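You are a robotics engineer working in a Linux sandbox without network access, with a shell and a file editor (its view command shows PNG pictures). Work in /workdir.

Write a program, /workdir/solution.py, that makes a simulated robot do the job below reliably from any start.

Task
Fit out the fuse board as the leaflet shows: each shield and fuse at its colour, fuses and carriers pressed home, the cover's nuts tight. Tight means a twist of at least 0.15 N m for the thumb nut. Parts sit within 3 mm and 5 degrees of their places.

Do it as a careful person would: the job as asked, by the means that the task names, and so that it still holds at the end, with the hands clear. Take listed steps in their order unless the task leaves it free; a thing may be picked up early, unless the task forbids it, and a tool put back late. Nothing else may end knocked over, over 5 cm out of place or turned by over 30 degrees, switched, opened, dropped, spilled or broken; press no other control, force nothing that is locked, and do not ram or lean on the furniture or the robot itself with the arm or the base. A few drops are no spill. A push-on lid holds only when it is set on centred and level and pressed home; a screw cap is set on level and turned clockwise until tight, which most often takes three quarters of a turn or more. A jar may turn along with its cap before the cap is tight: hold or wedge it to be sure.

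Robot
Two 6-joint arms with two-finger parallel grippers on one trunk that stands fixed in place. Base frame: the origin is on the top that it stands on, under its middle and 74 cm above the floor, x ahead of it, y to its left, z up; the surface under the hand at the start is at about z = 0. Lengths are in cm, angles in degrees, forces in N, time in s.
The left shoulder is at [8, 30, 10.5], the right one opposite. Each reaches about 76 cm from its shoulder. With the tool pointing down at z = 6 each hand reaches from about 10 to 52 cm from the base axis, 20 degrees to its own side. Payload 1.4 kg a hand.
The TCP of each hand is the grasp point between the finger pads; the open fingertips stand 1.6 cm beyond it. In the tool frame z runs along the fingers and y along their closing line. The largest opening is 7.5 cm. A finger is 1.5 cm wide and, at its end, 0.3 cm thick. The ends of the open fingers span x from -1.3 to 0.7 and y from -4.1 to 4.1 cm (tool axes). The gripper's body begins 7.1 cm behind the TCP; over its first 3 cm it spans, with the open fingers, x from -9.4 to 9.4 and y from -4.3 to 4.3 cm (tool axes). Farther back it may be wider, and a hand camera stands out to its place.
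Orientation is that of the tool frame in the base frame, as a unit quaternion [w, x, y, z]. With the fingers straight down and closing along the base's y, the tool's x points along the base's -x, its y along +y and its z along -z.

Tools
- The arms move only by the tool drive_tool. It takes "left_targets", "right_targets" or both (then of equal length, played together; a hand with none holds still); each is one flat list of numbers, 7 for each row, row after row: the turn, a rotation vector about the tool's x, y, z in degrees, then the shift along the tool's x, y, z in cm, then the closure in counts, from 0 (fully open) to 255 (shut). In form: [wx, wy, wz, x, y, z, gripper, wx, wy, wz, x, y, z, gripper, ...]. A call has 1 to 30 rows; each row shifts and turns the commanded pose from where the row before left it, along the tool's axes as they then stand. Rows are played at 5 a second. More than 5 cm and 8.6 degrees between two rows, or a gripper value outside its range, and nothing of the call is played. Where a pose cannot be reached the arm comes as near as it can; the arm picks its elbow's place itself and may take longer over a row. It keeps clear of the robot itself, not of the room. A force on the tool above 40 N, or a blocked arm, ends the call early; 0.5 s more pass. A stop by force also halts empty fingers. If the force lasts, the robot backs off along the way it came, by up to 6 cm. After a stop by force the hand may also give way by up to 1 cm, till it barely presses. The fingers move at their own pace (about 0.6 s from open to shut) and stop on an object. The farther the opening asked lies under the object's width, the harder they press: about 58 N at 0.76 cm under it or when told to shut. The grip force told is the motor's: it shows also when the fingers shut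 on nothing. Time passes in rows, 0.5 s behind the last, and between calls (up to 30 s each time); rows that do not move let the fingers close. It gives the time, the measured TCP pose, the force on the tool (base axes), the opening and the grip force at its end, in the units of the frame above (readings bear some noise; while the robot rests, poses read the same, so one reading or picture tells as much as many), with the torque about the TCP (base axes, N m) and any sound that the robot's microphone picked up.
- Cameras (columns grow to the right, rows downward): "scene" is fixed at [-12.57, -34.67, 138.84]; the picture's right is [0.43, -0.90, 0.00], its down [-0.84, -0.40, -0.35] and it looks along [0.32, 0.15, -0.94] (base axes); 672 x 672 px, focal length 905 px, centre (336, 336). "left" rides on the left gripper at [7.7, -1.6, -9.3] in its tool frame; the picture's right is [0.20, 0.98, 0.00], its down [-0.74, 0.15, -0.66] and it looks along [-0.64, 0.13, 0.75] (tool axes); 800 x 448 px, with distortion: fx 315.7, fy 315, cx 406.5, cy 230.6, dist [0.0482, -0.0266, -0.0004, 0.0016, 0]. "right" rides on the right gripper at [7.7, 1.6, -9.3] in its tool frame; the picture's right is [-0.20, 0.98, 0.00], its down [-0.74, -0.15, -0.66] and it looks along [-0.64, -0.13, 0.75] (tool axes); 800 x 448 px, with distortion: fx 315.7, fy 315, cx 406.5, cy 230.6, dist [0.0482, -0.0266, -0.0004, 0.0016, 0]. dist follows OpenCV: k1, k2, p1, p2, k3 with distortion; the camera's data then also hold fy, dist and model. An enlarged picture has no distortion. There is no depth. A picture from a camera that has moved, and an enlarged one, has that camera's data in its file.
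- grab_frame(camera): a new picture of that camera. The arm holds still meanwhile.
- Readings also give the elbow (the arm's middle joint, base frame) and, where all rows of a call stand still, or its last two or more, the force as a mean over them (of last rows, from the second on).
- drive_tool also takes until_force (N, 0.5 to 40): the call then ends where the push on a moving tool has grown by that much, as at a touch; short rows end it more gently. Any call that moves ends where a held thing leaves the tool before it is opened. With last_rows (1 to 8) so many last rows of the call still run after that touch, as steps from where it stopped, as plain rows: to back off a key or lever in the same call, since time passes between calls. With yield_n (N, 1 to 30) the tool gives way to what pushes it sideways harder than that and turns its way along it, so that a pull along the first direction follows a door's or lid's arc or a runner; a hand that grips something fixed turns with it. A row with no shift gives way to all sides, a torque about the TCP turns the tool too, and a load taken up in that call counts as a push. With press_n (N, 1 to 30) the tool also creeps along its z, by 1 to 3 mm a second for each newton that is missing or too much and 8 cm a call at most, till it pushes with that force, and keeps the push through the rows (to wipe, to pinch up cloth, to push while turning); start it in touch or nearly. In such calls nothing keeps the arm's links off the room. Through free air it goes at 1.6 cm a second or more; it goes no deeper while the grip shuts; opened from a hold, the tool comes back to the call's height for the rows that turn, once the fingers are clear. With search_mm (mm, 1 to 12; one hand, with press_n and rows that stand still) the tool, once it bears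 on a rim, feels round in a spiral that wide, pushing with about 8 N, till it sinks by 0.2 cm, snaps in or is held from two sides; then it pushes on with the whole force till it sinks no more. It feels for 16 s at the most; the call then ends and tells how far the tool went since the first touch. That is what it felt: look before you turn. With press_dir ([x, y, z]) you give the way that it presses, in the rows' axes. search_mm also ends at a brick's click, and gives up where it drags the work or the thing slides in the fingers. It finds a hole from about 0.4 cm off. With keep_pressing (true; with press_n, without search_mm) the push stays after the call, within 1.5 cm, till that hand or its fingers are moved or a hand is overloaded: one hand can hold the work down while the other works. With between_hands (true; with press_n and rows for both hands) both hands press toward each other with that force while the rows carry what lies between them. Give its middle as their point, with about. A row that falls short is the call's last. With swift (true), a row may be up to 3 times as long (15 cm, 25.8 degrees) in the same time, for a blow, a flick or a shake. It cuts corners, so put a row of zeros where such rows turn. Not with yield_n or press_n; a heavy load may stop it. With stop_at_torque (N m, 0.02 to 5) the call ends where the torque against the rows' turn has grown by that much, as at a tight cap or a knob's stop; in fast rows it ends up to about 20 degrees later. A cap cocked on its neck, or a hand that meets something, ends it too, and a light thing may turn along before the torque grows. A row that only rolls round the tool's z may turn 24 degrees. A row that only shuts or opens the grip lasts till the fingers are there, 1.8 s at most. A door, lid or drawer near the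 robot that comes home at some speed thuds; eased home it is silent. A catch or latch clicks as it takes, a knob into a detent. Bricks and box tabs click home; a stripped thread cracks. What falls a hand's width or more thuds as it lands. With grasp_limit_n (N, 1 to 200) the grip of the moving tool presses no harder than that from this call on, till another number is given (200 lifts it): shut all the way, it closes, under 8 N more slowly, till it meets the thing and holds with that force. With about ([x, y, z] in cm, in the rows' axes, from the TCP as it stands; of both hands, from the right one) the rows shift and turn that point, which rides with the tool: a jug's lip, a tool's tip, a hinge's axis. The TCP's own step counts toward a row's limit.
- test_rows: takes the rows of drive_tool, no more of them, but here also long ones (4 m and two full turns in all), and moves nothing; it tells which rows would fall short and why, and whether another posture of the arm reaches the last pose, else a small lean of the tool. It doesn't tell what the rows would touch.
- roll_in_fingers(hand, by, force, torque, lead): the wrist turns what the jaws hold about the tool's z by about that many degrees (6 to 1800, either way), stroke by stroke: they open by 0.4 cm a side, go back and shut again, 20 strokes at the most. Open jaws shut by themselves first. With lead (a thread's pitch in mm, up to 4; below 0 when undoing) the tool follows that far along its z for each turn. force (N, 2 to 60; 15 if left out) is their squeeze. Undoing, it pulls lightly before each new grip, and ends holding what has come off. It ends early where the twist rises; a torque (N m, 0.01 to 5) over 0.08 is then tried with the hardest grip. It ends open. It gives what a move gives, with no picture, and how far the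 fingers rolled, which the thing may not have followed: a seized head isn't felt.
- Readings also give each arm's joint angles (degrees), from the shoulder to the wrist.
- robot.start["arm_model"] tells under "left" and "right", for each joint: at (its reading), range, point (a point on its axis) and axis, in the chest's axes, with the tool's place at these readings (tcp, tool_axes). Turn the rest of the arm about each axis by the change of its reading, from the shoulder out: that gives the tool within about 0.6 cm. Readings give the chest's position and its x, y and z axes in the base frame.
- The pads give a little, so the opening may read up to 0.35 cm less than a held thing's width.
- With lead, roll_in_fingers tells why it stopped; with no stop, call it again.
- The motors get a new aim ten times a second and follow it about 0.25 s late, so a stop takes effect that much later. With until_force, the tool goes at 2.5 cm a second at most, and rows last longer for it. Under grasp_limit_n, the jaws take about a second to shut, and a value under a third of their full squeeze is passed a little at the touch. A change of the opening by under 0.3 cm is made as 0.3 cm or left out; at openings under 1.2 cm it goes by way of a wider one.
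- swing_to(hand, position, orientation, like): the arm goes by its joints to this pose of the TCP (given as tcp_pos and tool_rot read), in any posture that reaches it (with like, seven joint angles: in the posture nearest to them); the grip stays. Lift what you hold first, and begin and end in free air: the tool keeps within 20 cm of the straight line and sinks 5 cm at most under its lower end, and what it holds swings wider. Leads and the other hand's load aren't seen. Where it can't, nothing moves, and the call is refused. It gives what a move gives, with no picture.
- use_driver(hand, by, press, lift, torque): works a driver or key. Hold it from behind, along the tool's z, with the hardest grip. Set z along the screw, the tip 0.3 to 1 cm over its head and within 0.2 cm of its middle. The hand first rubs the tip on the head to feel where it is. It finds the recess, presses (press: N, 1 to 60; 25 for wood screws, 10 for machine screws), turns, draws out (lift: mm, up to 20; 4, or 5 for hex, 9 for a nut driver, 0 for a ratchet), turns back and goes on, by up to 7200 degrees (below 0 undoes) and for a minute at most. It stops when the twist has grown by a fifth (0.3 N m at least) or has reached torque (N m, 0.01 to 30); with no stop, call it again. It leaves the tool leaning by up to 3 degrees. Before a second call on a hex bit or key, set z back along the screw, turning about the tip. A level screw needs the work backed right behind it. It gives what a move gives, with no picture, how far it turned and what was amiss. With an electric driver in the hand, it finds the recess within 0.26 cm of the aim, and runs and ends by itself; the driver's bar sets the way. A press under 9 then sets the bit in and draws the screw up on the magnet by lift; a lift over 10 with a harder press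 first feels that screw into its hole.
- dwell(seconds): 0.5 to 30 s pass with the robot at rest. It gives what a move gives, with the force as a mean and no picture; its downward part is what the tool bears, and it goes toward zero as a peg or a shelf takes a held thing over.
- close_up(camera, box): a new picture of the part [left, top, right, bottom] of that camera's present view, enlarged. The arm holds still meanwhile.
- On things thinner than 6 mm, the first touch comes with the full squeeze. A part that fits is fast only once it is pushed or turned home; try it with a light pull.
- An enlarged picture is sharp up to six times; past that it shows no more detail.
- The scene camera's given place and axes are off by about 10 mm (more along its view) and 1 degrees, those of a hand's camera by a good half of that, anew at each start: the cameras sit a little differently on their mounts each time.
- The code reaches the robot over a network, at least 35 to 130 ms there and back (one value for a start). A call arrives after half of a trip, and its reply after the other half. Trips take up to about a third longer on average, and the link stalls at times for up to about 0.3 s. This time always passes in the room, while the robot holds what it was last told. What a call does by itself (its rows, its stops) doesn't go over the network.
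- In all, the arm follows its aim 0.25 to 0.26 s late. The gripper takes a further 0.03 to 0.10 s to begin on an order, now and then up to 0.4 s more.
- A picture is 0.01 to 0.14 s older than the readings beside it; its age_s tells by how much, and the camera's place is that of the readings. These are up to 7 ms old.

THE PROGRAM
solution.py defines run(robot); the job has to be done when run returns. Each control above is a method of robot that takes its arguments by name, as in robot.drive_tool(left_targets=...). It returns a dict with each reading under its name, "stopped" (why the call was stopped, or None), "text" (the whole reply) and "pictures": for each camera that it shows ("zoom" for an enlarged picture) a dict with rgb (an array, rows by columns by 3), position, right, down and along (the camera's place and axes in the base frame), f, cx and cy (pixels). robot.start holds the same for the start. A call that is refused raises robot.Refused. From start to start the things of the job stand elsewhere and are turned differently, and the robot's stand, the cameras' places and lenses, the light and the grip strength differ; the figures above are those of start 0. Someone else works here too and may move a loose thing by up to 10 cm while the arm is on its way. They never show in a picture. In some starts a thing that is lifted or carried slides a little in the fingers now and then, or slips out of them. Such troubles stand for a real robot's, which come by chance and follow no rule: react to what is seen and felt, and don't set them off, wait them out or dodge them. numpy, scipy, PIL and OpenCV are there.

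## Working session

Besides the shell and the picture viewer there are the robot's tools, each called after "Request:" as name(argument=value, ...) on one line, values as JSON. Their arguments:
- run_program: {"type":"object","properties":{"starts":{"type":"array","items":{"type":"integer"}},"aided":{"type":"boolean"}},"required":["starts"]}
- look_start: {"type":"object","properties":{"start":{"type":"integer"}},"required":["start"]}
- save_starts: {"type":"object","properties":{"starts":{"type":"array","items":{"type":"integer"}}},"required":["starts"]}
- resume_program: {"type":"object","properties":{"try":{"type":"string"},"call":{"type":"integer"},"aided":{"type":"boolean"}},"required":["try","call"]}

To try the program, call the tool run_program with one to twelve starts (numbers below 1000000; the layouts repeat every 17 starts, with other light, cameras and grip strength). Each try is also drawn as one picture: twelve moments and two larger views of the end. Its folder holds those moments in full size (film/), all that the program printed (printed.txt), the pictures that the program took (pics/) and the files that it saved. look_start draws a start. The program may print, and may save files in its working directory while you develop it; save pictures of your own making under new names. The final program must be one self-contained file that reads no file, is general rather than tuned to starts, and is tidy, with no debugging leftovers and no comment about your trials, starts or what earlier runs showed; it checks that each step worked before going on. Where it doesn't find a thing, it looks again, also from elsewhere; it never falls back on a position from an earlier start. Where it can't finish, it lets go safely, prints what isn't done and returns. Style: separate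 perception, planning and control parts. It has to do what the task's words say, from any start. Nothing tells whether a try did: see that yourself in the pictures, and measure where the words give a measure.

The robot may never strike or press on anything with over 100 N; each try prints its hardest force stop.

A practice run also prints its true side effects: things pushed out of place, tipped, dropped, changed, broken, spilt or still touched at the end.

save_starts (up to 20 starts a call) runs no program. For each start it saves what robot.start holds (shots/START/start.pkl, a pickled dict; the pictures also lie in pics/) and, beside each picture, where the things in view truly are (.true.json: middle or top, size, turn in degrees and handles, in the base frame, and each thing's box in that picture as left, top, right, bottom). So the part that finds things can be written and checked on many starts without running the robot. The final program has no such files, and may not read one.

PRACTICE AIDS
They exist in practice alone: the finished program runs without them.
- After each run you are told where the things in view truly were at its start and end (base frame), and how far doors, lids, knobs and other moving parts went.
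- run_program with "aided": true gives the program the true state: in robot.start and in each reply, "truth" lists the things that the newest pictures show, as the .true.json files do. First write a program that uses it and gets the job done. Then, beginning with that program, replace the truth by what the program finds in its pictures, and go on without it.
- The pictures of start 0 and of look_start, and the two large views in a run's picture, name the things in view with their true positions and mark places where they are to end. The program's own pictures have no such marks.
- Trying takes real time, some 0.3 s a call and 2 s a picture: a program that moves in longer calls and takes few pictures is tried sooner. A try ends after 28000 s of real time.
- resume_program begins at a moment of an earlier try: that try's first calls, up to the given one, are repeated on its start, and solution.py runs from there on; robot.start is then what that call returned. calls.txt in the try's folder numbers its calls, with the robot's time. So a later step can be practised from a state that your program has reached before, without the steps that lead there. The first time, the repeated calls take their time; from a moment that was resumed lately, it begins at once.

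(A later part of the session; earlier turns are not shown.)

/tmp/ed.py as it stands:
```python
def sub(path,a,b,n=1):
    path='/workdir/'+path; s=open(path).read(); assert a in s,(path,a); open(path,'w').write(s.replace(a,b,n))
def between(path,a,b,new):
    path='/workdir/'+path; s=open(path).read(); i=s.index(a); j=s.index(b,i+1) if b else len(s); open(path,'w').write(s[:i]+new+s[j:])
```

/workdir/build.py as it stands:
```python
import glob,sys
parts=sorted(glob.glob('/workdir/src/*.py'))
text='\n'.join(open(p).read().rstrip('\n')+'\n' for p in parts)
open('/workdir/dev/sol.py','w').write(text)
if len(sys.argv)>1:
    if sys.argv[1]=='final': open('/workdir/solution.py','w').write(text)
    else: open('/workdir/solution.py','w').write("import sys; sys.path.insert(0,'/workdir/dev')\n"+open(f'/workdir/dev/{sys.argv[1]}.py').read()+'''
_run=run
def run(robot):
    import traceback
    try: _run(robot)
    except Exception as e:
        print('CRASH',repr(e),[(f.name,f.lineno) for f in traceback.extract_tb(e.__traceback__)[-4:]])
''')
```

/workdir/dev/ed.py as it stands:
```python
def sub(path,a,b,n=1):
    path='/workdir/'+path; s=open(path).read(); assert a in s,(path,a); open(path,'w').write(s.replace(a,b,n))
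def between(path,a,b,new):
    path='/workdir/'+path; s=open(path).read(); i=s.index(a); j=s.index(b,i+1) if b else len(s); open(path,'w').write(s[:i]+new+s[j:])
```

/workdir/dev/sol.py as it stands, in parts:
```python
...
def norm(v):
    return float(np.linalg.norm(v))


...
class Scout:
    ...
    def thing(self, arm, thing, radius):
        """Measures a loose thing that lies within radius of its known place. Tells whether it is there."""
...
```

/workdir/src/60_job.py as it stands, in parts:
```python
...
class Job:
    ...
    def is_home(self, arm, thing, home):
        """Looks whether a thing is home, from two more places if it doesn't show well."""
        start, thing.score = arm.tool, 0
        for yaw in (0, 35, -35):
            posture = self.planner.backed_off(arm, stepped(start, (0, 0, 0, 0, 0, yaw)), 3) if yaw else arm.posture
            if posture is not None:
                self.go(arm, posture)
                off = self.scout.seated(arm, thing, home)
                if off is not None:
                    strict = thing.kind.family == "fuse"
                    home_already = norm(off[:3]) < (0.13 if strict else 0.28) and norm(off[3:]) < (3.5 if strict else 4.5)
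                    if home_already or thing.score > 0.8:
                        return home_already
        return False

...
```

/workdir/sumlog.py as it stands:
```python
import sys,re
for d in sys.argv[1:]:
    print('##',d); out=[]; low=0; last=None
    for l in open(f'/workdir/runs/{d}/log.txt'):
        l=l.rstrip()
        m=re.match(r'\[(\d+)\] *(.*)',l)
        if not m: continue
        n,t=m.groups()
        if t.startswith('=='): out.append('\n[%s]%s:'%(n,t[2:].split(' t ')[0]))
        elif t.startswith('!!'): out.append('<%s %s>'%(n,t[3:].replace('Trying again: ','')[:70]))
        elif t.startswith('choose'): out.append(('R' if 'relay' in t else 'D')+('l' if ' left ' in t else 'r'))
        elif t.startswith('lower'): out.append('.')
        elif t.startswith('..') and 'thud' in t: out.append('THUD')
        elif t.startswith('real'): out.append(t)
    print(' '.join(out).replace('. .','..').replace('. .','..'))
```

```bash
cd /workdir && python3 - <<'E'
import sys; sys.path.insert(0,'/workdir/dev')
from ed import *
sub('src/60_job.py','''                if off is not None:
                    strict = thing.kind.family == "fuse"
                    home_already = norm(off[:3]) < (0.13 if strict else 0.28) and norm(off[3:]) < (3.5 if strict else 4.5)
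                    if home_already or thing.score > 0.8:
                        return home_already
''','''                if off is not None:
                    height, angle = (0.11, 9) if thing.kind.family == "fuse" else (0.28, 4.5)
                    home_already = norm(off[:3]) < 0.28 and off[2] < height and norm(off[3:]) < angle
                    if home_already or thing.score > 0.8:
                        return home_already
''')
E
python3 build.py e_full && python3 lint.py | head; cat src/40_planning.py
```

```text
# ======================================================================================
# Planning
# ======================================================================================

# A place on the board: the thing's pose when it is home, and how far above that it is lined up.
Seat = namedtuple("Seat", "name kind home entry")
# The tool's pose in the thing's frame, the width between the pads, and how far askew the fingers come at it.
Grip = namedtuple("Grip", "pose width skew cost")
# An arm takes a thing with a grip and opening, and sets it down at a pose.
Move = namedtuple("Move", "arm grip opening goal cost")

TUCKED = np.array([0, -7.6, 89.4, 78.1, 90, 0])
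PARKED = np.array([-80, -1.5, 97.5, 79, 90, 0])
TRAVEL_HEIGHT = 6.5
TRAVEL_ROOM = 1.8
LOOK_HEIGHT = 6.5
READY = 2.2
DIRECT_LIMIT = 9.0
NEVER = math.inf


def swung(angle):
    """The parked posture, swung about the arm's foot; 0 is straight ahead and more is inward."""
    return np.r_[angle, PARKED[1:]]


def tucked(posture):
    """The posture with the hand high and near, at the same bearing and roll."""
    return np.r_[posture[0], TUCKED[1:5], posture[5]]


def lookout(arm, azimuth, radius, yaw):
    """A posture high over the table from which the hand's camera looks outward, turned by yaw."""
    place = arm.kin.foot + turn(Z * azimuth) @ X * radius + Z * 17
    return arm.kin.solve(frame(place, tool_turn(azimuth + yaw, -6)))


def seats():
    """The places on the board, in the order in which the leaflet fills them."""
    slots = list(enumerate(COLOURS))
    return ([Seat(SHIELDS[k].name, SHIELDS[k], frame((slot_x(k), 0, BOARD_TOP + SHIELD_HALF[2])), 3.8) for k, _ in slots]
            + [Seat(kind.name, kind, frame((slot_x(k), 0, CLIP_FLOOR + kind.height)), mouth(kind) + 1.0)
               for k, kind in enumerate(FUSES)]
            + [Seat(colour + " carrier", CARRIER, frame((slot_x(k), 0, CARRIER_LEVEL)), 3.3) for k, colour in slots]
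            + [Seat("cover", COVER, frame((0, 0, COVER_LEVEL)), 5.4)]
            + [Seat(side + " nut", NUT, frame((x, 0, NUT_LEVEL)), 1.9) for side, x in (("left", -STUD_X), ("right", STUD_X))])


def holds(kind):
    """Ways to take a thing: yaw of the closing line, width, the fingertips' level, and whether it suits the board."""
    across, along, height = kind.half
    if kind is NUT:
        return [(yaw, 2 * across, -0.5, True) for yaw in range(0, 180, 20)]
    if kind is COVER:
        return [(0, 1.1, 1.2, False), (90, 4.93, 1.2, True)]
    if kind.family == "fuse":
        over_tabs = [(0, 2 * along, 0.25, False)] if height > 0.5 else []
        return [(0, 2 * along, -0.05, True), (90, 2 * across, max(0.02 - height, -0.35), False)] + over_tabs
    level = 0.1 if kind is CARRIER else -0.35
    return [(0, 2 * along, level, True), (90, 2 * across, level, False)]


def grip_pose(kind, rotation, level):
    """The tool's pose in a thing's frame at which the fingertips reach down to a level."""
    if kind.family == "fuse" and by_the_ends(rotation):    # its axis lies between the pads, toward their lower corners
        return frame(-rotation @ (np.clip(-rotation[2, 0], -0.4, 0.4), 0, FINGERTIP + level), rotation)
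    lowest = (grid((-0.65, 0.71), [0], [FINGERTIP]) @ rotation.T)[:, 2].min()
    contact = 0 if kind.family == "fuse" else min(level + 0.6, (level + kind.half[2]) / 2)
    return frame(Z * contact + rotation[:, 2] * (level - lowest - contact) / rotation[2, 2], rotation)


@lru_cache(None)
def grips(kind, fitting):
    """Grips to fit a thing with, or merely to fetch it."""
    found, fuse = [], kind.family == "fuse"
    for yaw, width, level, suits in (hold for hold in holds(kind) if hold[3] or not fitting):
        waist = fuse and yaw == 90
        steepest = 85 if waist else 0 if kind is NUT and fitting else 10 if fuse and fitting else 45
        rolls = (0, -12, 12, -24, 24) if waist else [0]
        skews = [0] if fitting or kind is NUT else (0, -10, 10, -20, 20)
        for flip, pitch, roll in itertools.product((0, 180), range(-steepest, steepest + 1, 5), rolls):
            pose = grip_pose(kind, tool_turn(yaw + flip, 0, roll) @ turn(Y * pitch), level)
            found += [Grip(pose, width, skew, 0.08 * abs(roll) + 0.07 * abs(skew) + 0.5 * (not suits)) for skew in skews]
            if fuse and suits and not fitting and pitch == 0:    # with the fingers' front edges, beside something
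                found.append(Grip(stepped(pose, (-0.55, 0, 0.1, 0, 0, 0)), width, 0, 1.0))
    return found


def lean_cost(pose):
    lean = 180 - slope(pose)
    return 0.02 * lean + 0.0008 * lean ** 2 if lean < 50 else NEVER


def taking_pose(pose, grip):
    return stepped(pose, (0, 0, 0, 0, 0, grip.skew)) @ grip.pose


def nut_grip(place, yaw):
    """The tool's pose that has a nut at a place deep between the fingertips."""
    rotation = tool_turn(yaw)
    return frame(place + rotation @ (0.15, 0, 0.45 - FINGERTIP), rotation)


def by_the_ends(grip):
    return abs(grip[1, 1]) > 0.7


def squared(kind, hold):
    """A thing's pose in the tool frame, once the flat pads have turned it square to them."""
    rotation = hold[:3, :3]
    if kind is NUT:
        axis = rotation[:, 2]
        square = unit(axis * (1, 0, 1))
    else:
        axis = rotation[:, np.abs(rotation[1]).argmax()]
        square = Y * np.sign(axis[1])
    return frame(hold[:3, 3], Rotation.align_vectors(square, axis)[0].as_matrix() @ rotation)


def levelled(kind, grip):
    """The tool's pose in a thing's frame; a round fuse's frame is rolled so that the tool stands over it."""
    if kind.family != "fuse":
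        return grip
    if by_the_ends(grip):
        roll = math.degrees(math.atan2(grip[0, 2], -grip[2, 2]))
    else:
        roll = math.degrees(math.atan(grip[2, 1] / grip[0, 1]))
    return frame(rotation=turn(Y * roll)) @ grip


def turnings(kind, pose):
    """The poses in which a thing looks the same as in the given one."""
    return [stepped(pose, (0, 0, 0, 0, 0, yaw)) for yaw in range(0, 360, 10 if kind is NUT else 180)]


@lru_cache(None)
def skin(kind):
    """Points on a thing's outside."""
    points = grid(*(np.linspace(-half, half, 2 + int(half / 0.5)) for half in kind.half))
    return points[(np.abs(points) > kind.half - 1e-6).any(1)]


class Planner:
    """Chooses arms, grips, places to set things down and ways through the air."""

    def __init__(self, world, arms):
        self.world, self.arms = world, arms
        self.avoided = []

    def hard_bodies(self):
        return self.world.fixtures() + POLE + [body for arm in self.arms for body in arm.kin.stand()]

    def soft_bodies(self, but=None):
        """The loose things without one of them; the rest in detail if that one lies on it or leans on it."""
        bodies = []
        for thing in self.world.known():
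            if thing.kind is REST and but is not None and clearance(but.place[None], thing.bodies()) < 2:
                bodies += REST.shape.bodies(thing.pose)
                for place in carry(thing.pose, CRADLES):
                    inside = but.kind.family == "fuse" and norm((place - but.place)[:2]) < 0.6
                    size, pose = (but.kind.half[:2], but.pose) if inside else ((0.68, 1.4), frame(place, thing.pose[:3, :3]))
                    bodies += [solid.at(pose) for solid in cradle(*size)]
            elif thing is not but:
                bodies += thing.bodies()
        return bodies

    @staticmethod
    def reach_cost(arm, *poses):
        cost, joints = 0, None
        for pose in poses:
            joints = arm.kin.solve(pose, joints)
            margin = arm.kin.margin(joints)
            if margin < 4:
                return NEVER
            cost = max(cost, 0.012 * max(0, 16 - margin) ** 2)
        return cost

    @staticmethod
    def room_cost(arm, pose, openings, hard, soft):
        """How awkward it is for the hand to come down to a pose, and to be there at some openings."""
        fingers = carry(pose, np.vstack([finger_points(round(opening, 1)) for opening in openings]))
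        body, fingers = carry(pose, arm.body), np.vstack([fingers, fingers[::3] + Z * 0.8, fingers[1::3] + Z * 1.8])
        room = min(body[:, 2].min() - 0.6, clearance(body, hard + soft) - 0.4, clearance(fingers, hard))
        if room < 0.15:
            return NEVER
        gap = clearance(fingers, soft, 1.0)
        return 2 * max(0, 1.2 - room) + 8 * max(0, 0.5 - gap) + 20 * max(0, -gap)

    def robot_near(self, points, distance):
        return [body for body in POLE + [arm.kin.stand()[1] for arm in self.arms]
                if clearance(points, [body], distance + 1) < distance]

    def avoid(self, arm, pose, angle):
        """Rules out the tool's poses that are within an angle of one that didn't work."""
        self.avoided.append((arm, pose, angle))

    def permitted(self, arm, pose):
        """Whether the hand may come down to a pose, with some room to spare, for all that the robot is near."""
        if any(arm is other and close(pose, failed, 0.12 * angle, angle) for other, failed, angle in self.avoided):
            return False
        near = self.robot_near(carry(pose, arm.points()), 8)
        if not near:
            return True
        if not all(other.parked for other in self.arms if other is not arm):
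            return False
        closer = [shifted(pose, unit((body.middle - pose[:3, 3]) * (1, 1, 0)) * 0.5 - Z * 0.3) for body in near]
        path = [self.backed_off(arm, pose, LOOK_HEIGHT)] + [arm.kin.solve(each) for each in [raised(pose, READY)] + closer]
        if all(posture is not None for posture in path) and arm.may_go(path):
            return True
        self.avoid(arm, pose, 7)
        return False

    def takes(self, arm, thing, grip, hard, soft):
        """The cost of taking a thing with a grip, and the opening to come at it with."""
        pose = taking_pose(thing.pose, grip)
        cost = self.reach_cost(arm, pose, raised(pose, READY))
        if cost == NEVER:
            return NEVER, WIDEST
        needed = grip.width / math.cos(math.radians(grip.skew)) + 0.03 * abs(grip.skew)
        options = [(min(needed + play, WIDEST), extra) for play, extra in ((1.6, 0), (1.0, 0.4), (0.6, 1.2))]
        return min((cost + extra + self.room_cost(arm, pose, (opening, grip.width), hard, soft), opening)
                   for opening, extra in options)

    def seating(self, arm, seat, grip, width, hard):
        """The cost of bringing a thing home that is held with the tool at grip, and its pose there."""
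        options = []
        if seat.kind.family in ("shield", "fuse", "carrier") and not by_the_ends(grip):
            return NEVER, None
        for home in turnings(seat.kind, self.world.board @ seat.home):
            pose = home @ levelled(seat.kind, grip)
            strokes = [stepped(pose, (0, 0, 0, 0, 0, yaw)) for yaw in (-25, 25) if seat.kind is NUT]
            cost = lean_cost(pose) + self.reach_cost(arm, pose, raised(pose, seat.entry + 0.3), *strokes)
            if cost < NEVER and seat.kind.family not in ("fuse", "nut"):
                cost += 0.3 * self.room_cost(arm, raised(pose, 0.8), [width + 0.6], hard, [])
            options.append((cost, home))
        return min(options, key=lambda option: option[0])

    def moves(self, thing, seat, limit):
        """Moves that take a thing straight to a seat or, without one, merely take it; the cheapest first."""
        hard, soft, waiting = self.hard_bodies(), self.soft_bodies(thing), []
        ranked = [(grip.cost + lean_cost(thing.pose @ grip.pose), grip) for grip in grips(thing.kind, bool(seat))]
        for least, grip in sorted((pair for pair in ranked if pair[0] < limit), key=lambda pair: pair[0]):
            while waiting and waiting[0].cost <= least:
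                yield waiting.pop(0)
            for arm in (arm for arm in self.arms if norm(thing.place - arm.kin.foot) < 70):
                cost, opening = self.takes(arm, thing, grip, hard, soft)
                wanted = seat and least + cost < limit
                onward, home = self.seating(arm, seat, grip.pose, grip.width, hard) if wanted else (0, None)
                if least + cost + onward < limit:
                    bisect.insort(waiting, Move(arm, grip, opening, home, least + cost + onward), key=lambda move: move.cost)
        yield from waiting

    def choose(self, things, seat):
        """The thing to take next, and how: straight to its seat if that can be done, else to lay it elsewhere."""
        for goal, limit in ([(seat, DIRECT_LIMIT)] if seat else []) + [(None, 30)]:
            best = None
            for thing in (thing for thing in things if goal is None or thing.on_table or thing.kind.family != "fuse"):
                doubt = 12 * max(0, 0.8 - thing.score)
                for move in self.moves(thing, goal, limit - doubt):
                    if self.permitted(move.arm, taking_pose(thing.pose, move.grip)):
                        best, limit = (thing, move), move.cost + doubt
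                        break
            if best:
                return best
        self.avoided.clear()
        for thing in things:
            thing.score = min(thing.score, 0.2)
        raise Setback("no hand can take the %s" % things[0].kind.name)

    def still_good(self, thing, move):
        """Whether a move is about as good as it was, now that more is known."""
        cost = self.takes(move.arm, thing, move.grip, self.hard_bodies(), self.soft_bodies(thing))[0]
        pose = taking_pose(thing.pose, move.grip)
        return cost + lean_cost(pose) < min(move.cost, 4) + 1 and self.permitted(move.arm, pose)

    def free_spots(self, thing):
        """Bare places on the table, the roomiest and handiest first."""
        bodies = self.hard_bodies() + [body for other in self.world.known() if other is not thing for body in other.bodies()]
        span = [other.place[1] for other in self.world.things if other.score > 0] + [-30, 30]
        spots = grid(np.arange(12, 47, 2.0), np.arange(min(span), max(span), 2.0), [0.4])
        room = np.min([body.depths(spots) for body in bodies], axis=0) - thing.kind.half[:2].max()
        robot = np.min([body.depths(spots) for body in self.robot_near(spots, 99)], axis=0)
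        costs = 0.25 * np.maximum(0, 4 - room) ** 2 + 0.08 * np.maximum(0, 14 - robot) ** 2
        return spots[room > 0.8], costs[room > 0.8]

    def setting_down(self, arm, thing, grip, width, seat):
        """The cost and pose of the best place to lay a held thing so that it can be taken to its seat from there."""
        spots, costs = self.free_spots(thing)
        placer = min(self.arms, key=lambda each: norm(carry(self.world.board, seat.home[:3, 3]) - each.kin.foot))
        for each in (arm, placer):
            costs = costs + 0.012 * (np.linalg.norm(spots - each.kin.foot, axis=1) - 28) ** 2
        hard, soft, best, chosen = self.hard_bodies(), self.soft_bodies(thing), (NEVER, None), []
        grip = levelled(thing.kind, grip)
        for spot, spot_cost in sorted(zip(spots, costs), key=lambda pair: pair[1]):
            if spot_cost > best[0] - 1.5 or len(chosen) > (5 if best[1] is not None else 30):
                break
            if all(norm(spot - other) > 3.5 for other in chosen):
                chosen.append(spot)
                options = []
                for yaw in range(0, 360, 20):
                    pose = upright((*spot[:2], thing.kind.height), yaw)
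                    tilted = [pose @ frame(rotation=turn(turn_of(thing.tilt) * share)) for share in (0, 0.25, 0.5, 1)]
                    pose = next((each for each in tilted if lean_cost(each @ grip) < NEVER), tilted[-1])
                    cost = spot_cost + self.reach_cost(arm, pose @ grip, raised(pose @ grip, 3))
                    if cost < best[0]:
                        options.append((cost + self.room_cost(arm, pose @ grip, [width + 0.8], hard, soft), pose))
                for cost, pose in sorted(options, key=lambda option: option[0]):
                    if cost < best[0] and self.permitted(arm, pose @ grip):
                        laid = thing.moved_to(upright(pose[:3, 3], bearing(pose[:3, 0])))
                        onward = next(self.moves(laid, seat, min(DIRECT_LIMIT, best[0] - cost)), None)
                        best = (cost + onward.cost, pose) if onward else best
        return best

    def pressing(self, arm, top, yaw):
        """The tool's pose with the shut fingertips on a point, turned from yaw as far as the studs make it."""
        poses = [frame(top + Z * FINGERTIP, tool_turn(yaw + angle)) for angle in (0, 15, -15, 30, -30)]
        poses = [pose for pose in poses if self.reach_cost(arm, pose) < NEVER] or poses[:1]
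        upper = finger_points(0.0)[finger_points(0.0)[:, 2] < 0]
        return max(poses, key=lambda pose: clearance(carry(raised(pose, -0.5), upper), self.world.fixtures(), 0.55))

    @staticmethod
    def stroke(arm, nut):
        """The tool's poses at both ends of the longest handy clockwise turn of a nut from where the hand is."""
        yaw, room = bearing(arm.tool[:3, 1]) - 90, []
        for way in (1, -1):
            margins = (arm.kin.margin(arm.kin.solve(nut_grip(nut, yaw + way * angle))) for angle in range(5, 125, 5))
            room.append(5 * len(list(itertools.takewhile(lambda margin: margin > 4, margins))))
        back = min(room[0], max(60, 120 - room[1]))
        return nut_grip(nut, yaw + back), nut_grip(nut, yaw - min(room[1], 120 - back))

    @staticmethod
    def backed_off(arm, pose, distance):
        """The posture that is a distance above a pose, and farther in or out where the arm needs that."""
        inward = (arm.kin.foot - pose[:3, 3]) * (1, 1, 0)
        pose = shifted(pose, -unit(inward) * distance * 0.3 * (norm(inward) < 18))
        inward = unit(inward)
        for lean, back in ((0, 0), (0, 0.4), (1, 0), (1, 0.4), (2, 0), (2, 0.4), (1, 0.9), (2, 0.9), (3, 0.9), (2, 1.5)):
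            rotation = turn(np.cross(Z, inward) * lean * distance) @ pose[:3, :3]
            posture = arm.kin.solve(frame(pose[:3, 3] + (Z + inward * back) * distance, rotation))
            if arm.kin.margin(posture) > 4:
                return posture
        return None

    def ways_out(self, arm, posture):
        """Ever longer lists of postures that lead from a posture up into free air."""
        ways, pose = [[posture]], arm.kin.pose(posture)
        for distance in (2.5, 6, 11):
            higher = self.backed_off(arm, pose, distance)
            if higher is not None:
                ways.append(ways[-1] + [higher])
        return ways + [ways[-1] + [tucked(posture)]]

    def route(self, arm, goal):
        """Postures that lead to a goal, well clear of everything except where it begins and ends."""
        points, bodies = arm.points(), self.hard_bodies() + self.soft_bodies()
        bodies += [body for other in self.arms if other is not arm for body in other.kin.links(other.posture) + other.blocks()]

        def measure(posture):
            pose = arm.kin.pose(posture)
            placed = carry(pose, points)
            return pose[:3, 3], placed[:, 2].min(), clearance(placed, bodies)

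        ends = [measure(arm.posture), measure(goal)]

        @lru_cache(None)
        def shortfall(first, second):
            worst = 0
            for posture in np.linspace(first, second, 2 + int(np.abs(np.subtract(first, second)).max() / 2.5)):
                place, height, room = measure(posture)
                away = [(norm(place - end), end_height, end_room) for end, end_height, end_room in ends]
                worst = max(worst, min([TRAVEL_HEIGHT] + [low - 0.3 + 0.45 * way for way, low, _ in away]) - height,
                            min([TRAVEL_ROOM] + [tight - 0.35 + 0.12 * way for way, _, tight in away]) - room)
                if worst > 0.8:
                    break
            return worst

        paths = [out + back[::-1] for out in self.ways_out(arm, arm.posture) for back in self.ways_out(arm, goal)]
        for allowed in (0, 0.2, 0.4, 0.8):
            for path in sorted(paths, key=len):
                if all(shortfall(tuple(first), tuple(second)) <= allowed for first, second in zip(path, path[1:])):
                    return path[1:]
        raise Setback("no clear way for the %s arm" % arm.side)
```

Request:
run_program(starts=[56,51], aided=true)

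```text
start 56: the program ran to its end; ended at 2076 s after 1522 calls; force stops 0; side effects: none; picture: runs/042_start56/film.png
truly, at the start (base frame, cm): white fuse shield middle [41.7, 1.1, 0.5], turned -74.0 degrees; blue fuse shield middle [44.9, -11.3, 0.5], turned -84.0 degrees; red fuse shield middle [40.5, 7.7, 0.5], turned -161.0 degrees; green fuse shield middle [36.5, -6.8, 0.5], turned 15.0 degrees; fuse cover middle [36.8, -59.2, 2.6], turned -117.0 degrees; white cartridge fuse middle [26.2, 1.7, 1.3], turned -75.0 degrees; blue cartridge fuse middle [37.4, -12.3, 0.5], turned 134.0 degrees; red cartridge fuse middle [9.5, -10.0, 0.6], turned 16.0 degrees; green cartridge fuse middle [26.0, -6.8, 2.1], turned -90.0 degrees; fuse carrier middle [19.5, -49.5, 1.6], turned -14.0 degrees; fuse carrier middle [12.9, -45.8, 1.6], turned -53.0 degrees; fuse carrier middle [13.1, -61.3, 1.6], turned 148.0 degrees; fuse carrier middle [33.0, -75.3, 1.6], turned -174.0 degrees; thumb nut middle [23.8, 14.2, 0.7], turned -111.0 degrees; thumb nut middle [16.2, 8.0, 0.7], turned -128.0 degrees; fuse board leaflet middle [57.1, -36.5, 13.3], turned -89.0 degrees
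truly, at the end (base frame, cm): white fuse shield middle [32.5, -24.9, 4.7], turned -90.0 degrees; blue fuse shield middle [32.6, -28.3, 4.7], turned 90.0 degrees; red fuse shield middle [32.4, -31.7, 4.7], turned 90.0 degrees; green fuse shield middle [32.6, -35.1, 4.7], turned -90.0 degrees; fuse cover middle [32.6, -30.1, 8.3], turned -90.0 degrees; fuse carrier middle [32.5, -28.3, 6.8], turned -90.0 degrees; fuse carrier middle [32.5, -31.7, 6.8], turned -90.0 degrees; fuse carrier middle [32.5, -24.9, 6.8], turned 90.0 degrees; fuse carrier middle [32.5, -35.1, 6.8], turned 90.0 degrees; thumb nut middle [32.5, -38.3, 9.8], turned 114.0 degrees; thumb nut middle [32.5, -21.7, 9.8], turned 29.0 degrees
0 setbacks; [1522] !! The fuse board is fitted out.

start 51: the program ran to its end; ended at 2628 s after 2051 calls; force stops 0; side effects: none; picture: runs/042_start51/film.png
truly, at the start (base frame, cm): white fuse shield middle [58.0, 8.9, 0.5], turned -147.0 degrees; blue fuse shield middle [41.4, 16.0, 0.5], turned 178.0 degrees; red fuse shield middle [39.6, 28.8, 0.5], turned -10.0 degrees; green fuse shield middle [46.2, 7.9, 0.5], turned -134.0 degrees; fuse cover middle [37.6, -43.1, 2.6], turned -67.0 degrees; white cartridge fuse middle [36.3, 10.3, 0.3], turned -61.0 degrees; blue cartridge fuse middle [23.4, 13.6, 0.5], turned 46.0 degrees; red cartridge fuse middle [13.7, 6.6, 1.9], turned -72.0 degrees; green cartridge fuse middle [15.9, -0.3, 2.1], turned -72.0 degrees; fuse carrier middle [16.3, -21.5, 1.6], turned -162.0 degrees; fuse carrier middle [22.5, -35.8, 1.6], turned -54.0 degrees; fuse carrier middle [21.8, -42.5, 1.6], turned 97.0 degrees; fuse carrier middle [20.1, -49.6, 1.6], turned -111.0 degrees; thumb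 nut middle [18.5, 25.1, 0.7], turned 136.0 degrees; thumb nut middle [11.6, 23.8, 0.7], turned -113.0 degrees; fuse board leaflet middle [61.1, -21.4, 13.3], turned -80.0 degrees
truly, at the end (base frame, cm): white fuse shield middle [32.6, -4.9, 4.7], turned -90.0 degrees; blue fuse shield middle [32.5, -8.3, 4.7], turned 90.0 degrees; red fuse shield middle [32.5, -11.7, 4.7], turned -90.0 degrees; green fuse shield middle [32.4, -15.1, 4.7], turned -90.0 degrees; fuse cover middle [32.5, -10.0, 8.3], turned -90.0 degrees; white cartridge fuse middle [32.5, -4.9, 6.4], turned 90.0 degrees; fuse carrier middle [32.5, -15.1, 6.8], turned 90.0 degrees; fuse carrier middle [32.5, -4.9, 6.8], turned 90.0 degrees; fuse carrier middle [32.5, -11.7, 6.8], turned -90.0 degrees; fuse carrier middle [32.5, -8.3, 6.8], turned 89.0 degrees; thumb nut middle [32.5, -1.7, 9.8], turned 30.0 degrees; thumb nut middle [32.5, -18.3, 9.8], turned -93.0 degrees
6 setbacks; [2051] !! The fuse board is fitted out.
```

```bash
cd /workdir && ls runs | tail -3 && python3 sumlog.py 042_start56 042_start51 | cut -c1-200 | head -80; cat runs/042_start51/printed.txt | tail -20
```

```text
041_start56
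042_start51
042_start56
## 042_start56

[56] white shield: Dr . 
[115] blue shield: Dr . 
[162] red shield: Dr . 
[211] green shield: Dr ...... 
[317] white fuse: Rl Rl Rl . Dr .. 
[483] blue fuse: Dr .. 
[562] red fuse: Dr .. 
[646] green fuse: Rl . Dr .. 
[798] white carrier: Dr .. 
[878] blue carrier: Dr . 
[926] red carrier: Dr . 
[971] green carrier: Dr . 
[1027] cover: Dr .. 
[1105] left nut: Dr .. 
[1303] right nut: Dr .. <1522 The fuse board is fitted out.> real 1453
## 042_start51

[56] white shield: Dl <71 the fingers didn't get hold of the white shield> Rl . Dr . 
[154] blue shield: Dl . 
[221] red shield: Dl . 
[276] green shield: Dr . 
[328] white fuse: Dr .. 
[409] blue fuse: Dr . <433 the fingers didn't get hold of the blue fuse> Rl .. Dr .. 
[551] red fuse: Rl . Dr .. 
[692] green fuse: Rl <706 the green fuse has gone> Rl . Dr .. 
[828] white carrier: Dr . 
[881] blue carrier: Dr . 
[945] red carrier: Dr . 
[989] green carrier: Dr . 
[1041] cover: Dr . <1098 the board doesn't show where it should> <1208 the cover can't be found> Dr ............... <1455 the board doesn't show where it should> Dr . 
[1513] left nut: Rl . Dr . Dr .. 
[1807] right nut: Rl . Dr .. <2051 The fuse board is fitted out.> real 1890
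6 setbacks; [2051] !! The fuse board is fitted out.
```

View /workdir/runs/042_start51/film.png

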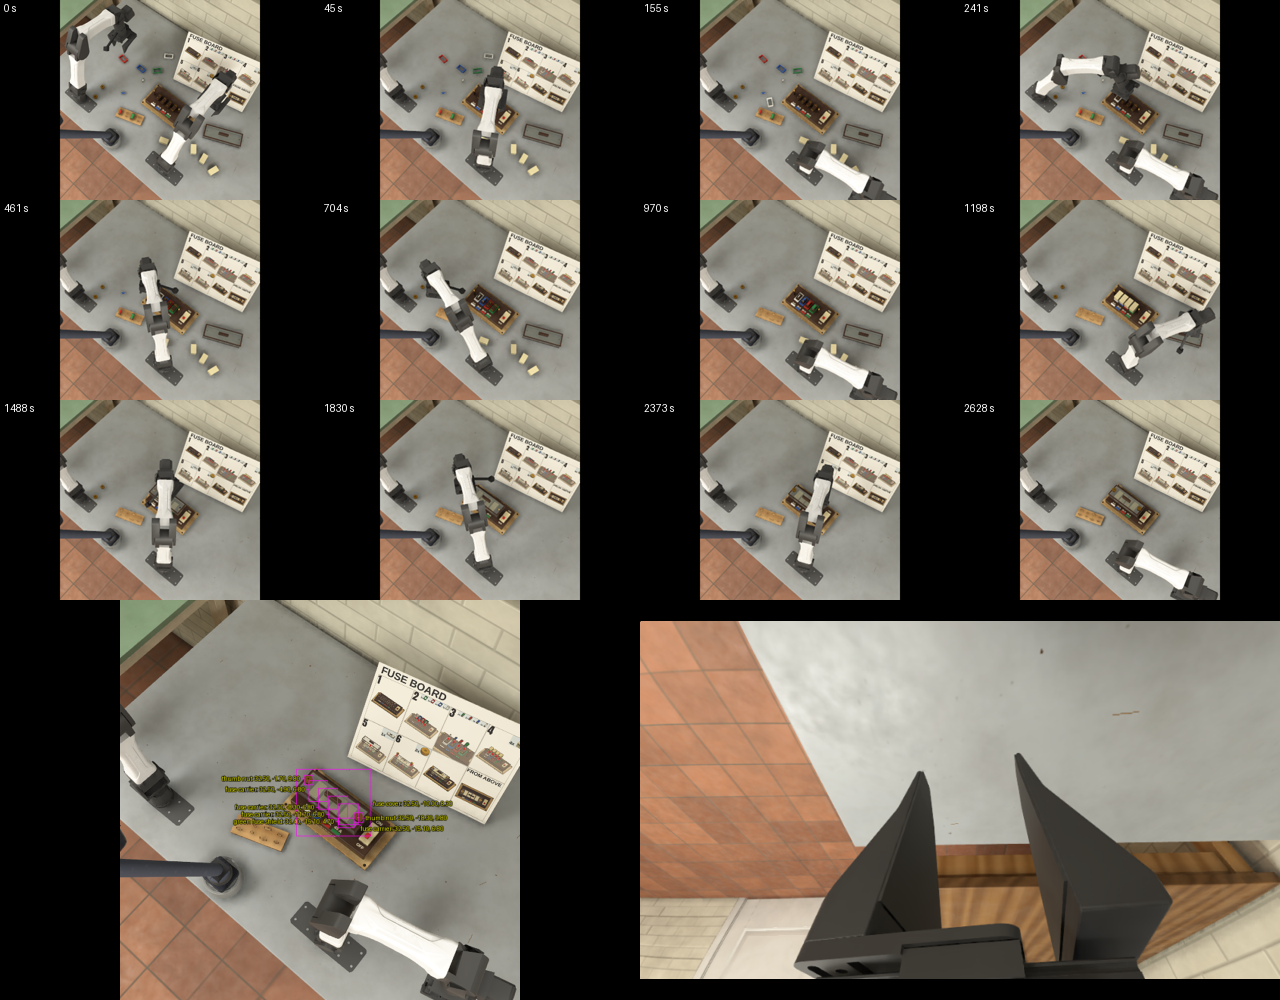

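```bash
cd /workdir && cat lg.sh; ./lg.sh 042_start51 1041 1520 170 150 | grep -v "observe\|lower" | head -90; grep -h "tighten" runs/042_*/log.txt
```

```text
#!/bin/bash
# lg.sh run from to [width]
awk -v a=$2 -v b=$3 -F'[][]' '$2>=a && $2<=b' /workdir/runs/$1/log.txt | grep -v "board [lr]" | sed 's/  */ /g; s/\[ /[/g' | cut -c1-${4:-170} | head -${5:-45}
[1041] seated r 0.90 [32.21 -15.94 6.84] slope 2.6 yaw -92.5 
[1041] >> seated carrier [-0. 0.01 0.1 -0.2 -2.19 -0.34] [([32.5, -15.1, 6.8], 90.0, 0, [5.2, 8.5])]
[1041] checkpoint greencarrier
[1041] == cover t 0
[1041] choose cover [36.13 -44.02 2.6 ] right cost 1.1 open 6.5 skew 0 lean 15 direct
[1045] thing r 0.83 [35.89 -44.53 2.46] slope 1.3 yaw 110.3 
[1047] thing r 0.97 [35.88 -44.46 2.51] slope 0.9 yaw 110.3 
[1049] thing r 0.98 [35.91 -44.41 2.55] slope 0.8 yaw 110.4 
[1051] thing r 0.97 [35.91 -44.38 2.55] slope 0.8 yaw 110.3 
[1053] thing r 0.97 [35.94 -44.37 2.57] slope 0.7 yaw 110.3 
[1057] shut z 5.95 F [-0.48 0.31 0.14] w 4.96
[1059] held r 0.94 [35.78 -44.28 4.31] slope 0.8 yaw 110.6 grip [0.01 0.3 3.39 11.97 -12.22 89.69] w 4.96
[1067] held r 0.95 [32.2 -11.07 14.15] slope 0.8 yaw 87.9 grip [0. 0.3 3.39 11.9 -12.2 89.68] w 4.96
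[1072] held r 0.94 [32.47 -10.99 13.63] slope 0.5 yaw 87.1 grip [-0. 0.3 3.39 11.91 -12.22 89.68] w 4.96
[1098] seated r 0.48 [32.47 -10.95 0.16] slope 0.5 yaw -92.5 
[1098] !! Trying again: the board doesn't show where it should
[1208] !! Trying again: the cover can't be found
[1215] choose cover [32.43 -11.14 8.42] right cost 1.1 open 6.5 skew 0 lean 15 direct
[1219] thing r 0.77 [32.5 -10.98 8.31] slope 0.8 yaw 87.6 
[1221] thing r 0.88 [32.42 -10.94 8.33] slope 0.5 yaw 87.7 
[1225] shut z 11.74 F [1.48 0.87 0.72] w 4.96
[1227] held r 0.91 [32.12 -11.06 9.84] slope 0.6 yaw 87.7 grip [0. 0.15 3.4 12.4 -12. 89.28] w 4.96
[1231] held r 0.94 [32.38 -11.05 14.14] slope 0.1 yaw 87.7 grip [0. 0.15 3.4 12.38 -11.98 89.28] w 4.96
[1237] held r 0.95 [32.67 -10.84 13.61] slope 1.0 yaw 87.7 grip [0. 0.15 3.4 12.41 -12. 89.27] w 4.96
[1243] held r 0.94 [32.48 -10.87 13.47] slope 1.2 yaw 87.6 grip [0. 0.15 3.4 12.43 -12.02 89.27] w 4.96
[1270] held r 0.94 [32.33 -11.04 13.42] slope 1.1 yaw 87.7 grip [0. 0.15 3.4 12.39 -11.99 89.28] w 4.96
[1318] held r 0.93 [32.36 -11.13 13.38] slope 1.0 yaw 87.3 grip [0. 0.15 3.4 12.42 -12.01 89.29] w 4.96
[1366] held r 0.93 [32.54 -11.15 13.18] slope 1.4 yaw 87.3 grip [0. 0.15 3.4 12.45 -12.02 89.29] w 4.96
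[1415] held r 0.94 [32.16 -11.16 12.85] slope 0.9 yaw 87.3 grip [0. 0.15 3.4 12.46 -12.02 89.3 ] w 4.96
[1421] held r 0.93 [32.39 -11.07 13.59] slope 0.3 yaw 87.6 grip [0. 0.15 3.4 12.45 -12. 89.3 ] w 4.96
[1455] seated r 0.48 [32.43 -10.96 0.07] slope 0.2 yaw -92.2 
[1455] !! Trying again: the board doesn't show where it should
[1464] choose cover [32.44 -11.01 8.28] right cost 1.3 open 6.5 skew 0 lean 15 direct
[1468] thing r 0.74 [32.35 -10.88 8.33] slope 0.7 yaw 87.4 
[1470] thing r 0.88 [32.37 -10.89 8.35] slope 0.2 yaw 87.3 
[1474] shut z 11.22 F [0.41 0.6 0.7 ] w 4.96
[1476] held r 0.90 [32.42 -10.99 10.59] slope 0.2 yaw 87.4 grip [0.01 0.39 2.87 11.91 -11.14 89.44] w 4.96
[1480] held r 0.89 [32.33 -11.33 14.12] slope 0.6 yaw 87.8 grip [-0.01 0.39 2.87 11.85 -11.19 89.4 ] w 4.96
[1486] held r 0.89 [32.49 -11.22 13.66] slope 0.5 yaw 87.3 grip [0.01 0.39 2.87 11.92 -11.12 89.45] w 4.96
[1513] seated r 0.73 [32.38 -10.91 8.24] slope 0.3 yaw 88.0 
[1802]    tighten -0.03 -> 0.42 True
[2045]    tighten 0.14 -> 0.41 True
[1298]    tighten 0.17 -> 0.43 True
[1516]    tighten 0.13 -> 0.15 True
```

```bash
cd /workdir && cat src/34_detect.py src/36_world.py
```

```text
CELL = 0.2
PLAN_HEIGHT = 0.9    # above what the things lie on
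TABLE = ((0.0, 68.0), (-88.0, 88.0))
ALIKE = {"white": ["cream"], "brass": ["cream", "wood"]}


def ramp(value, low, high):
    return np.clip((value - low) / (high - low), 0, 1)


def stitch(whole, tiles):
    """One sharp view from a whole picture and from enlargements of its parts, given row by row."""
    count, size = len(tiles), whole["rgb"].shape[0]
    part, rows = size // count, []
    for j, row in enumerate(tiles):
        rows.append([])
        for i, tile in enumerate(row):
            small = cv2.resize(tile["rgb"], (part, part), interpolation=cv2.INTER_AREA) + 1.0
            ratio = (whole["rgb"][j * part:(j + 1) * part, i * part:(i + 1) * part] + 1.0) / small
            rows[-1].append(tile["rgb"] * np.median(ratio, axis=(0, 1)).astype(np.float32))
    first = tiles[0][0]
    rgb = np.vstack([np.hstack(row) for row in rows])
    return View(rgb, first["f"], (first["cx"], first["cy"]), camera_pose(first))


class Plan:
    """A view laid flat onto a level plane, with how much each cell of it shows of each colour."""

    def __init__(self, view, height, around=None, radius=None):
        self.view, self.height = view, height
        limits = np.array(TABLE)
        if around is not None:
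            limits = np.clip(np.array(around)[:2, None] + (-radius, radius), limits[:, :1] - 8, limits[:, 1:])
        self.xs, self.ys = (np.arange(low, high + CELL, CELL) for low, high in limits)
        points = np.stack(np.broadcast_arrays(self.xs[:, None], self.ys[None, :], height), axis=-1)
        local = view.local(points)
        pixels = view.project(local)
        self.shown = (local[..., 2] > 2) & ((pixels > 0) & (pixels < view.size - 1)).all(-1)
        log = view.sample(view.log, pixels)
        light, red, blue = log.mean(-1), log[..., 0] - log[..., 1], log[..., 2] - log[..., 1]
        grey = self.shown & (np.abs(red) < 0.22) & (np.abs(blue) < 0.25)
        if grey.sum() > 100:
            grey &= light > np.percentile(light[grey], 75) - 0.5
            red, blue = red - np.median(red[grey]), blue - np.median(blue[grey])
            grey &= np.hypot(red, blue) < 0.08
        lighter = light - self.surroundings(light, grey)
        self.colours = {
            "white": ramp(lighter, 0.05, 0.2) * ramp(np.hypot(red, blue), 0.2, 0.12),
            "blue": ramp(blue - red, 0.35, 0.6),
            "red": ramp(red, 0.55, 0.8),
            "green": ramp(-red, 0.2, 0.4) * ramp(-blue, 0.0, 0.15),
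            "cream": ramp(-blue, 0.07, 0.14) * ramp(-blue, 0.55, 0.45) * ramp(np.abs(red), 0.2, 0.13),
            "brass": ramp(-blue, 0.25, 0.55) * ramp(red, 0.55, 0.45) * ramp(red, -0.15, -0.05),
            "wood": ramp(-blue, 0.2, 0.35) * ramp(red, 0.1, 0.18) * ramp(red, 0.5, 0.4),
            "brown": ramp(red, 0.08, 0.2) * ramp(-lighter, 0.25, 0.5),
            "dark": ramp(-lighter, 0.2, 0.5) * ramp(red, 0.02, 0.1)}

    @staticmethod
    def surroundings(light, grey):
        """How light the bare table is round each cell."""
        weight = grey.astype(np.float32)
        mean = (light * weight).sum() / (weight.sum() + 1e-3)
        return (blur(light * weight, 3.0) + 0.02 * mean) / (blur(weight, 3.0) + 0.02)

    def covers(self, place, reach, blocks):
        """Whether all within reach of a place shows clearly."""
        corners = place + grid((-reach, reach), (-reach, reach), [0])
        within = (corners[:, :2] > (self.xs[0], self.ys[0])).all() and (corners[:, :2] < (self.xs[-1], self.ys[-1])).all()
        return within and self.view.scale(place) > 11 and self.view.shows(corners, blocks, 12).all()

    def spots(self, colour, size, least, most):
        """Places where a patch of the colour, about size cm across, stands out; the clearest first."""
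        share = (self.colours[colour] * self.shown).astype(np.float32)
        response = blur(share, 0.35 * size) - blur(share, 0.9 * size)
        window = np.ones((2 * round(0.3 * size / CELL) + 1,) * 2, np.uint8)
        rows, columns = np.nonzero((response == cv2.dilate(response, window)) & (response > least))
        order = np.argsort(-response[rows, columns])[:most]
        return np.c_[self.xs[rows[order]], self.ys[columns[order]], np.full(len(order), self.height)]


def blur(image, size):
    """A plan blurred over size cm."""
    shrink = max(1, int(size / CELL / 3))
    small = cv2.resize(image, None, fx=1 / shrink, fy=1 / shrink, interpolation=cv2.INTER_AREA)
    small = cv2.GaussianBlur(small, (0, 0), size / CELL / shrink)
    return cv2.resize(small, image.shape[::-1], interpolation=cv2.INTER_CUBIC)


# How to seek each family: size of its patch of colour, least response, yaws to try, radius and grain of the scan,
# and the score that is enough.
Search = namedtuple("Search", "size least yaws radius grain enough")
SEARCHES = {
    "board": Search(16, 0.08, range(-135, -44, 5), 6.0, 0.35, 0.33),
    "rest": Search(8, 0.08, range(0, 180, 8), 4.0, 0.3, 0.55),
    "cover": Search(12, 0.025, range(0, 180, 5), 5.0, 0.25, 0.55),
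    "carrier": Search(4, 0.1, range(0, 180, 12), 1.5, 0.18, 0.65),
    "shield": Search(4.5, 0.05, range(0, 180, 12), 1.5, 0.15, 0.62),
    "nut": Search(2.2, 0.1, [0], 0.8, 0.12, 0.4),
    "fuse": Search(1.6, 0.04, range(0, 180, 15), 0.5, 0.1, 0.58)}
ROUGHLY_FLAT = spread_of(1, 1, 1, 3, 3, 10)
ANY_SLOPE = spread_of(1, 1, 1.2, 15, 1, 15)


def lying_poses(kind, spot):
    return [upright(spot, yaw) for yaw in SEARCHES[kind.family].yaws]


def leaning_poses(spot):
    return [frame(spot, turn(Z * yaw) @ turn(X * tilt)) for tilt, step in ((28, 24), (55, 30), (88, 360)) for yaw in range(0, 360, step)]


def vetted(view, kind, found):
    """A fit with its score cut if it is a fuse's and the colour isn't even along it, as on another's shiny cap."""
    if kind.family == "fuse":
        points = carry(found.pose, np.outer(np.linspace(-1, 1, 9), Y * (kind.half[1] - 0.62)))
        light = view.sample(view.log, view.pixels(points)[None])[0].mean(1)
        if np.median(np.abs(light - np.median(light))) > 0.1:
            return found._replace(score=0.6 * found.score)
    return found


def identify(view, kind, spot, level, blocks):
    """The best fit of a kind of thing that lies near a spot, at about a level."""
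    search, fuse = SEARCHES[kind.family], kind.family == "fuse"
    spot = spot * (1, 1, 0) if kind is BOARD else view.ground(view.pixels(spot), level + kind.height)
    spread = ANY_SLOPE if fuse else ROUGHLY_FLAT
    found = vetted(view, kind, locate([view], kind.shape, lying_poses(kind, spot), search.radius, spread, blocks, 2, search.grain))
    if fuse and found.score < 0.75 and (kind.colour != "white" or view.scale(spot) > 18):
        other = locate([view], kind.shape, leaning_poses(spot + unit(view.eye - spot) * 0.6), search.radius, spread, blocks, 3, search.grain)
        found = max(found, vetted(view, kind, other), key=lambda each: each.score)
    return found


def detect(plan, kind, blocks, taken=()):
    """Fits of a kind of thing wherever its colour shows in a plan, the best first.

    Blocks are bodies that hide it; taken are bodies whose colour is already accounted for.
    """
    search, view, fits = SEARCHES[kind.family], plan.view, []
    spots = plan.spots(kind.colour, search.size, search.least, 200)
    for spot in spots[view.shows(spots, list(blocks) + list(taken))][:kind.count + 7]:
        if all(norm(spot[:2] - found.pose[:2, 3]) > kind.half[:2].min() for found in fits):
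            found = identify(view, kind, spot, plan.height - PLAN_HEIGHT, blocks)
            if found.score > search.enough:
                fits.append(found)
    fits.sort(key=lambda found: -found.score)
    return [found for k, found in enumerate(fits)
            if all(norm(found.pose[:2, 3] - other.pose[:2, 3]) > kind.half[:2].min() for other in fits[:k])]


def find_board(views, guess, doubt, blocks):
    """The board's fit in views from a hand, where the guess is about doubt cm off."""
    spread = spread_of(0.8, 0.8, 0.8, 2.5, 2.5, 2.5) * doubt ** 2
    found = fit(views, BOARD.shape, guess, spread, 0.3, blocks)
    if found.score < 0.55 or doubt > 1:
        poses = [stepped(guess, (0, 0, z * doubt, 0, 0, yaw * doubt)) for z in (-1, -0.5, 0, 0.5, 1) for yaw in (-1.5, 0, 1.5)]
        found = max(found, locate(views, BOARD.shape, poses, 2 * doubt, spread, blocks, 5, 0.25), key=lambda each: each.score)
    nudges = [sign * np.array(nudge) for sign in (-1, 1) for nudge in
              ((0.7, 0, 0, 0, 0, 0), (1.5, 0, 0, 0, 0, 0), (0, 0.6, 0, 0, 0, 0), (0, 0, 1.2, 0, 0, 0), (0, 0, 0, 0, 3, 0), (0, 0, 0, 0, 0, 3))]
    return climb(views, BOARD.shape, found, nudges, spread, blocks, 0.82)


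def find_leaflet(view, board):
    """The leaflet stands somewhere behind the board and faces the robot."""
    poses = [upright((58, board[1, 3] + aside, 0), yaw) for yaw in range(-120, -59, 4) for aside in (-20, 0, 20)]
    return locate([view], LEAFLET.shape, poses, 13, spread_of(2, 2, 0.3, 1, 1, 4), BOARD.shape.bodies(board), 4, 0.6)


def straightened(kind, pose):
    """A pose with the turn that the thing's symmetry leaves free chosen so that its z points up."""
    place, rotation = pose[:3, 3], pose[:3, :3]
    if kind.family == "fuse":
        across = unit(np.cross(rotation[:, 1], Z))
        return frame(place, np.column_stack([across, rotation[:, 1], np.cross(across, rotation[:, 1])]))
    if kind.family == "shield" and rotation[2, 2] < 0:
        return stepped(pose, (0, 0, 0, 0, 180, 0))
    return pose


def slope(pose):
    return math.degrees(math.acos(np.clip(pose[2, 2], -1, 1)))


class Thing:
    """A loose thing. Its score tells how well its place is borne out; at 0 it has to be found again."""

    def __init__(self, kind, found):
        self.kind, self.home, self.held = kind, None, False
        self.pose, self.score = straightened(kind, found.pose), found.score

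    def take(self, found):
        """Takes a new pose; of those that look the same, the one that is turned least from the last."""
        pose = straightened(self.kind, found.pose)
        yaw = bearing(self.pose[:3, 0] @ pose[:3, :3])
        yaw = yaw if self.kind is NUT else 180 * round(yaw / 180)
        self.pose, self.score = stepped(pose, (0, 0, 0, 0, 0, yaw)), found.score

    @property
    def place(self):
        return self.pose[:3, 3]

    @property
    def on_table(self):
        return slope(self.pose) < self.kind.flat and self.place[2] < self.kind.height + 0.3

    @property
    def tilt(self):
        return turn(Z * -bearing(self.pose[:3, 0])) @ self.pose[:3, :3]

    def bodies(self):
        return [solid.at(self.pose) for solid in self.kind.solids]

    def moved_to(self, pose):
        return Thing(self.kind, Fit(pose, None, 1.0))


class World:
    """What is known about the board, the leaflet and the loose things."""

    def __init__(self, calibration):
        self.calibration, self.leaflet, self.things = calibration, None, []
        self.filled = {}

    @property
    def board(self):
        return self.calibration.board

    def loose(self, kind=None):
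        return [thing for thing in self.things if thing.home is None and not thing.held and kind in (None, thing.kind)]

    def fitted(self):
        return [thing for thing in self.things if thing.home is not None]

    def fit_in(self, thing, seat, home):
        thing.home, thing.score, self.filled[seat.name] = home, 1.0, thing

    def missing(self, kind):
        return kind.count - sum(thing.kind is kind and thing.score > 0 for thing in self.things)

    def fitted_bodies(self, board=None):
        board = self.board if board is None else board
        return [solid.at(board @ thing.home) for thing in self.fitted() for solid in thing.kind.solids]

    def fixtures(self):
        """The bodies that stay where they are."""
        bodies = BOARD.shape.bodies(self.board) + self.fitted_bodies()
        return bodies + (LEAFLET.shape.bodies(self.leaflet) if self.leaflet is not None else [])

    def known(self, kind=None):
        return [thing for thing in self.loose(kind) if thing.score > 0]

    def burden(self, thing):
        """A fuse that lies on top of a thing, or None."""
        for other in self.known():
            if other.kind.family == "fuse" and thing.kind.family != "fuse" and other.place[2] > thing.place[2]:
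                if (np.abs(carry(inverse(thing.pose), other.place)[:2]) < thing.kind.half[:2] + 0.2).all():
                    return other
        return None

    def bearer(self, thing):
        """The loose thing that a fuse lies on or leans on, or None."""
        others = [other for other in self.known() if other.kind.family != "fuse" and thing.kind.family == "fuse"]
        return next((other for other in others if not thing.on_table
                     and clearance(thing.place[None], other.bodies()) < thing.kind.height + 1), None)

    def shapes(self, but=None):
        """The bodies of the fixtures and of the larger loose things."""
        return self.fixtures() + [body for thing in self.known() if thing is not but and thing.kind.family != "fuse"
                                  for body in thing.kind.shape.bodies(thing.pose)]

    def grounded(self, kind, found, view, doubt):
        """A fit that is moved along its line of sight to where something bears it, if its height may be that far off."""
        pose = straightened(kind, found.pose)
        if slope(pose) < kind.flat:
            pose = upright(pose[:3, 3], bearing(pose[:3, 0]))
        height, pixel = kind.half @ np.abs(pose[2, :3]), view.pixels(pose[:3, 3])
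        options = [frame(view.ground(pixel, height), pose[:3, :3])]
        if kind.family == "fuse" and slope(pose) < kind.flat:
            bodies, axis = self.shapes(), np.outer(np.linspace(-1, 1, 9), Y * kind.half[1])
            for body in bodies:
                on_top = frame(view.ground(pixel, body.corners[:, 2].max() + height), pose[:3, :3])
                options += [on_top] * bool(clearance(carry(on_top, axis - Z * height), [body]) < 0.3)
            cradled = frame(view.ground(pixel, CRADLE_FLOOR + height), pose[:3, :3])
            if any(norm((place - cradled[:3, 3])[:2]) < 0.5 for rest in self.known(REST) for place in carry(rest.pose, CRADLES)):
                options = [cradled]
            options = [each for each in options if clearance(carry(each, axis), bodies) > 0] or options
        nearest = min(options, key=lambda each: abs(each[2, 3] - pose[2, 3] - 0.25 * kind.depth_doubt))
        return found._replace(pose=nearest if abs(nearest[2, 3] - pose[2, 3]) < doubt else pose)

    def observe(self, view, around=None, radius=None, level=0):
        """Finds the loose things at about a level in a view, or within radius of a place, and updates their poses."""
        plan, blocks, taken = Plan(view, level + PLAN_HEIGHT, around, radius), self.fixtures(), {}
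        for kind in LOOSE[bool(level):]:
            if self.loose(kind) or self.missing(kind):
                same = taken.setdefault(kind.colour, [])
                alike = [body for colour in ALIKE.get(kind.colour, ()) for body in taken.get(colour, [])]
                fits = detect(plan, kind, blocks, same + alike)
                self.merge(kind, [self.grounded(kind, found, view, 0.4 + 0.035 * view.eye[2]) for found in fits], plan, blocks)
                same += [Solid.box(-kind.half - 0.2, kind.half + 0.2).at(found.pose) for found in fits]

    def merge(self, kind, fits, plan, blocks):
        known = self.loose(kind)
        while known and fits:
            thing, index = min(itertools.product(known, range(len(fits))),
                               key=lambda pair: norm(pair[0].place - fits[pair[1]].pose[:3, 3]))
            if norm(thing.place - fits[index].pose[:3, 3]) > 4.5:
                break
            found = fits.pop(index)
            if found.score > thing.score - 0.15:
                thing.take(found)
            known.remove(thing)
        for thing in known:
            if abs(thing.place[2] - plan.height) < 2 and plan.covers(thing.place, kind.half.max() + 1.5, blocks):
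                thing.score = min(thing.score, 0.2)
        for found in fits:
            weakest = min(known, key=lambda thing: thing.score, default=None)
            if sum(thing.kind is kind for thing in self.things) < kind.count:
                self.things.append(Thing(kind, found))
            elif weakest is not None and (weakest.score < found.score - 0.1 or kind.count == 1 and found.score > 0.85):
                weakest.take(found)
                known.remove(weakest)
```

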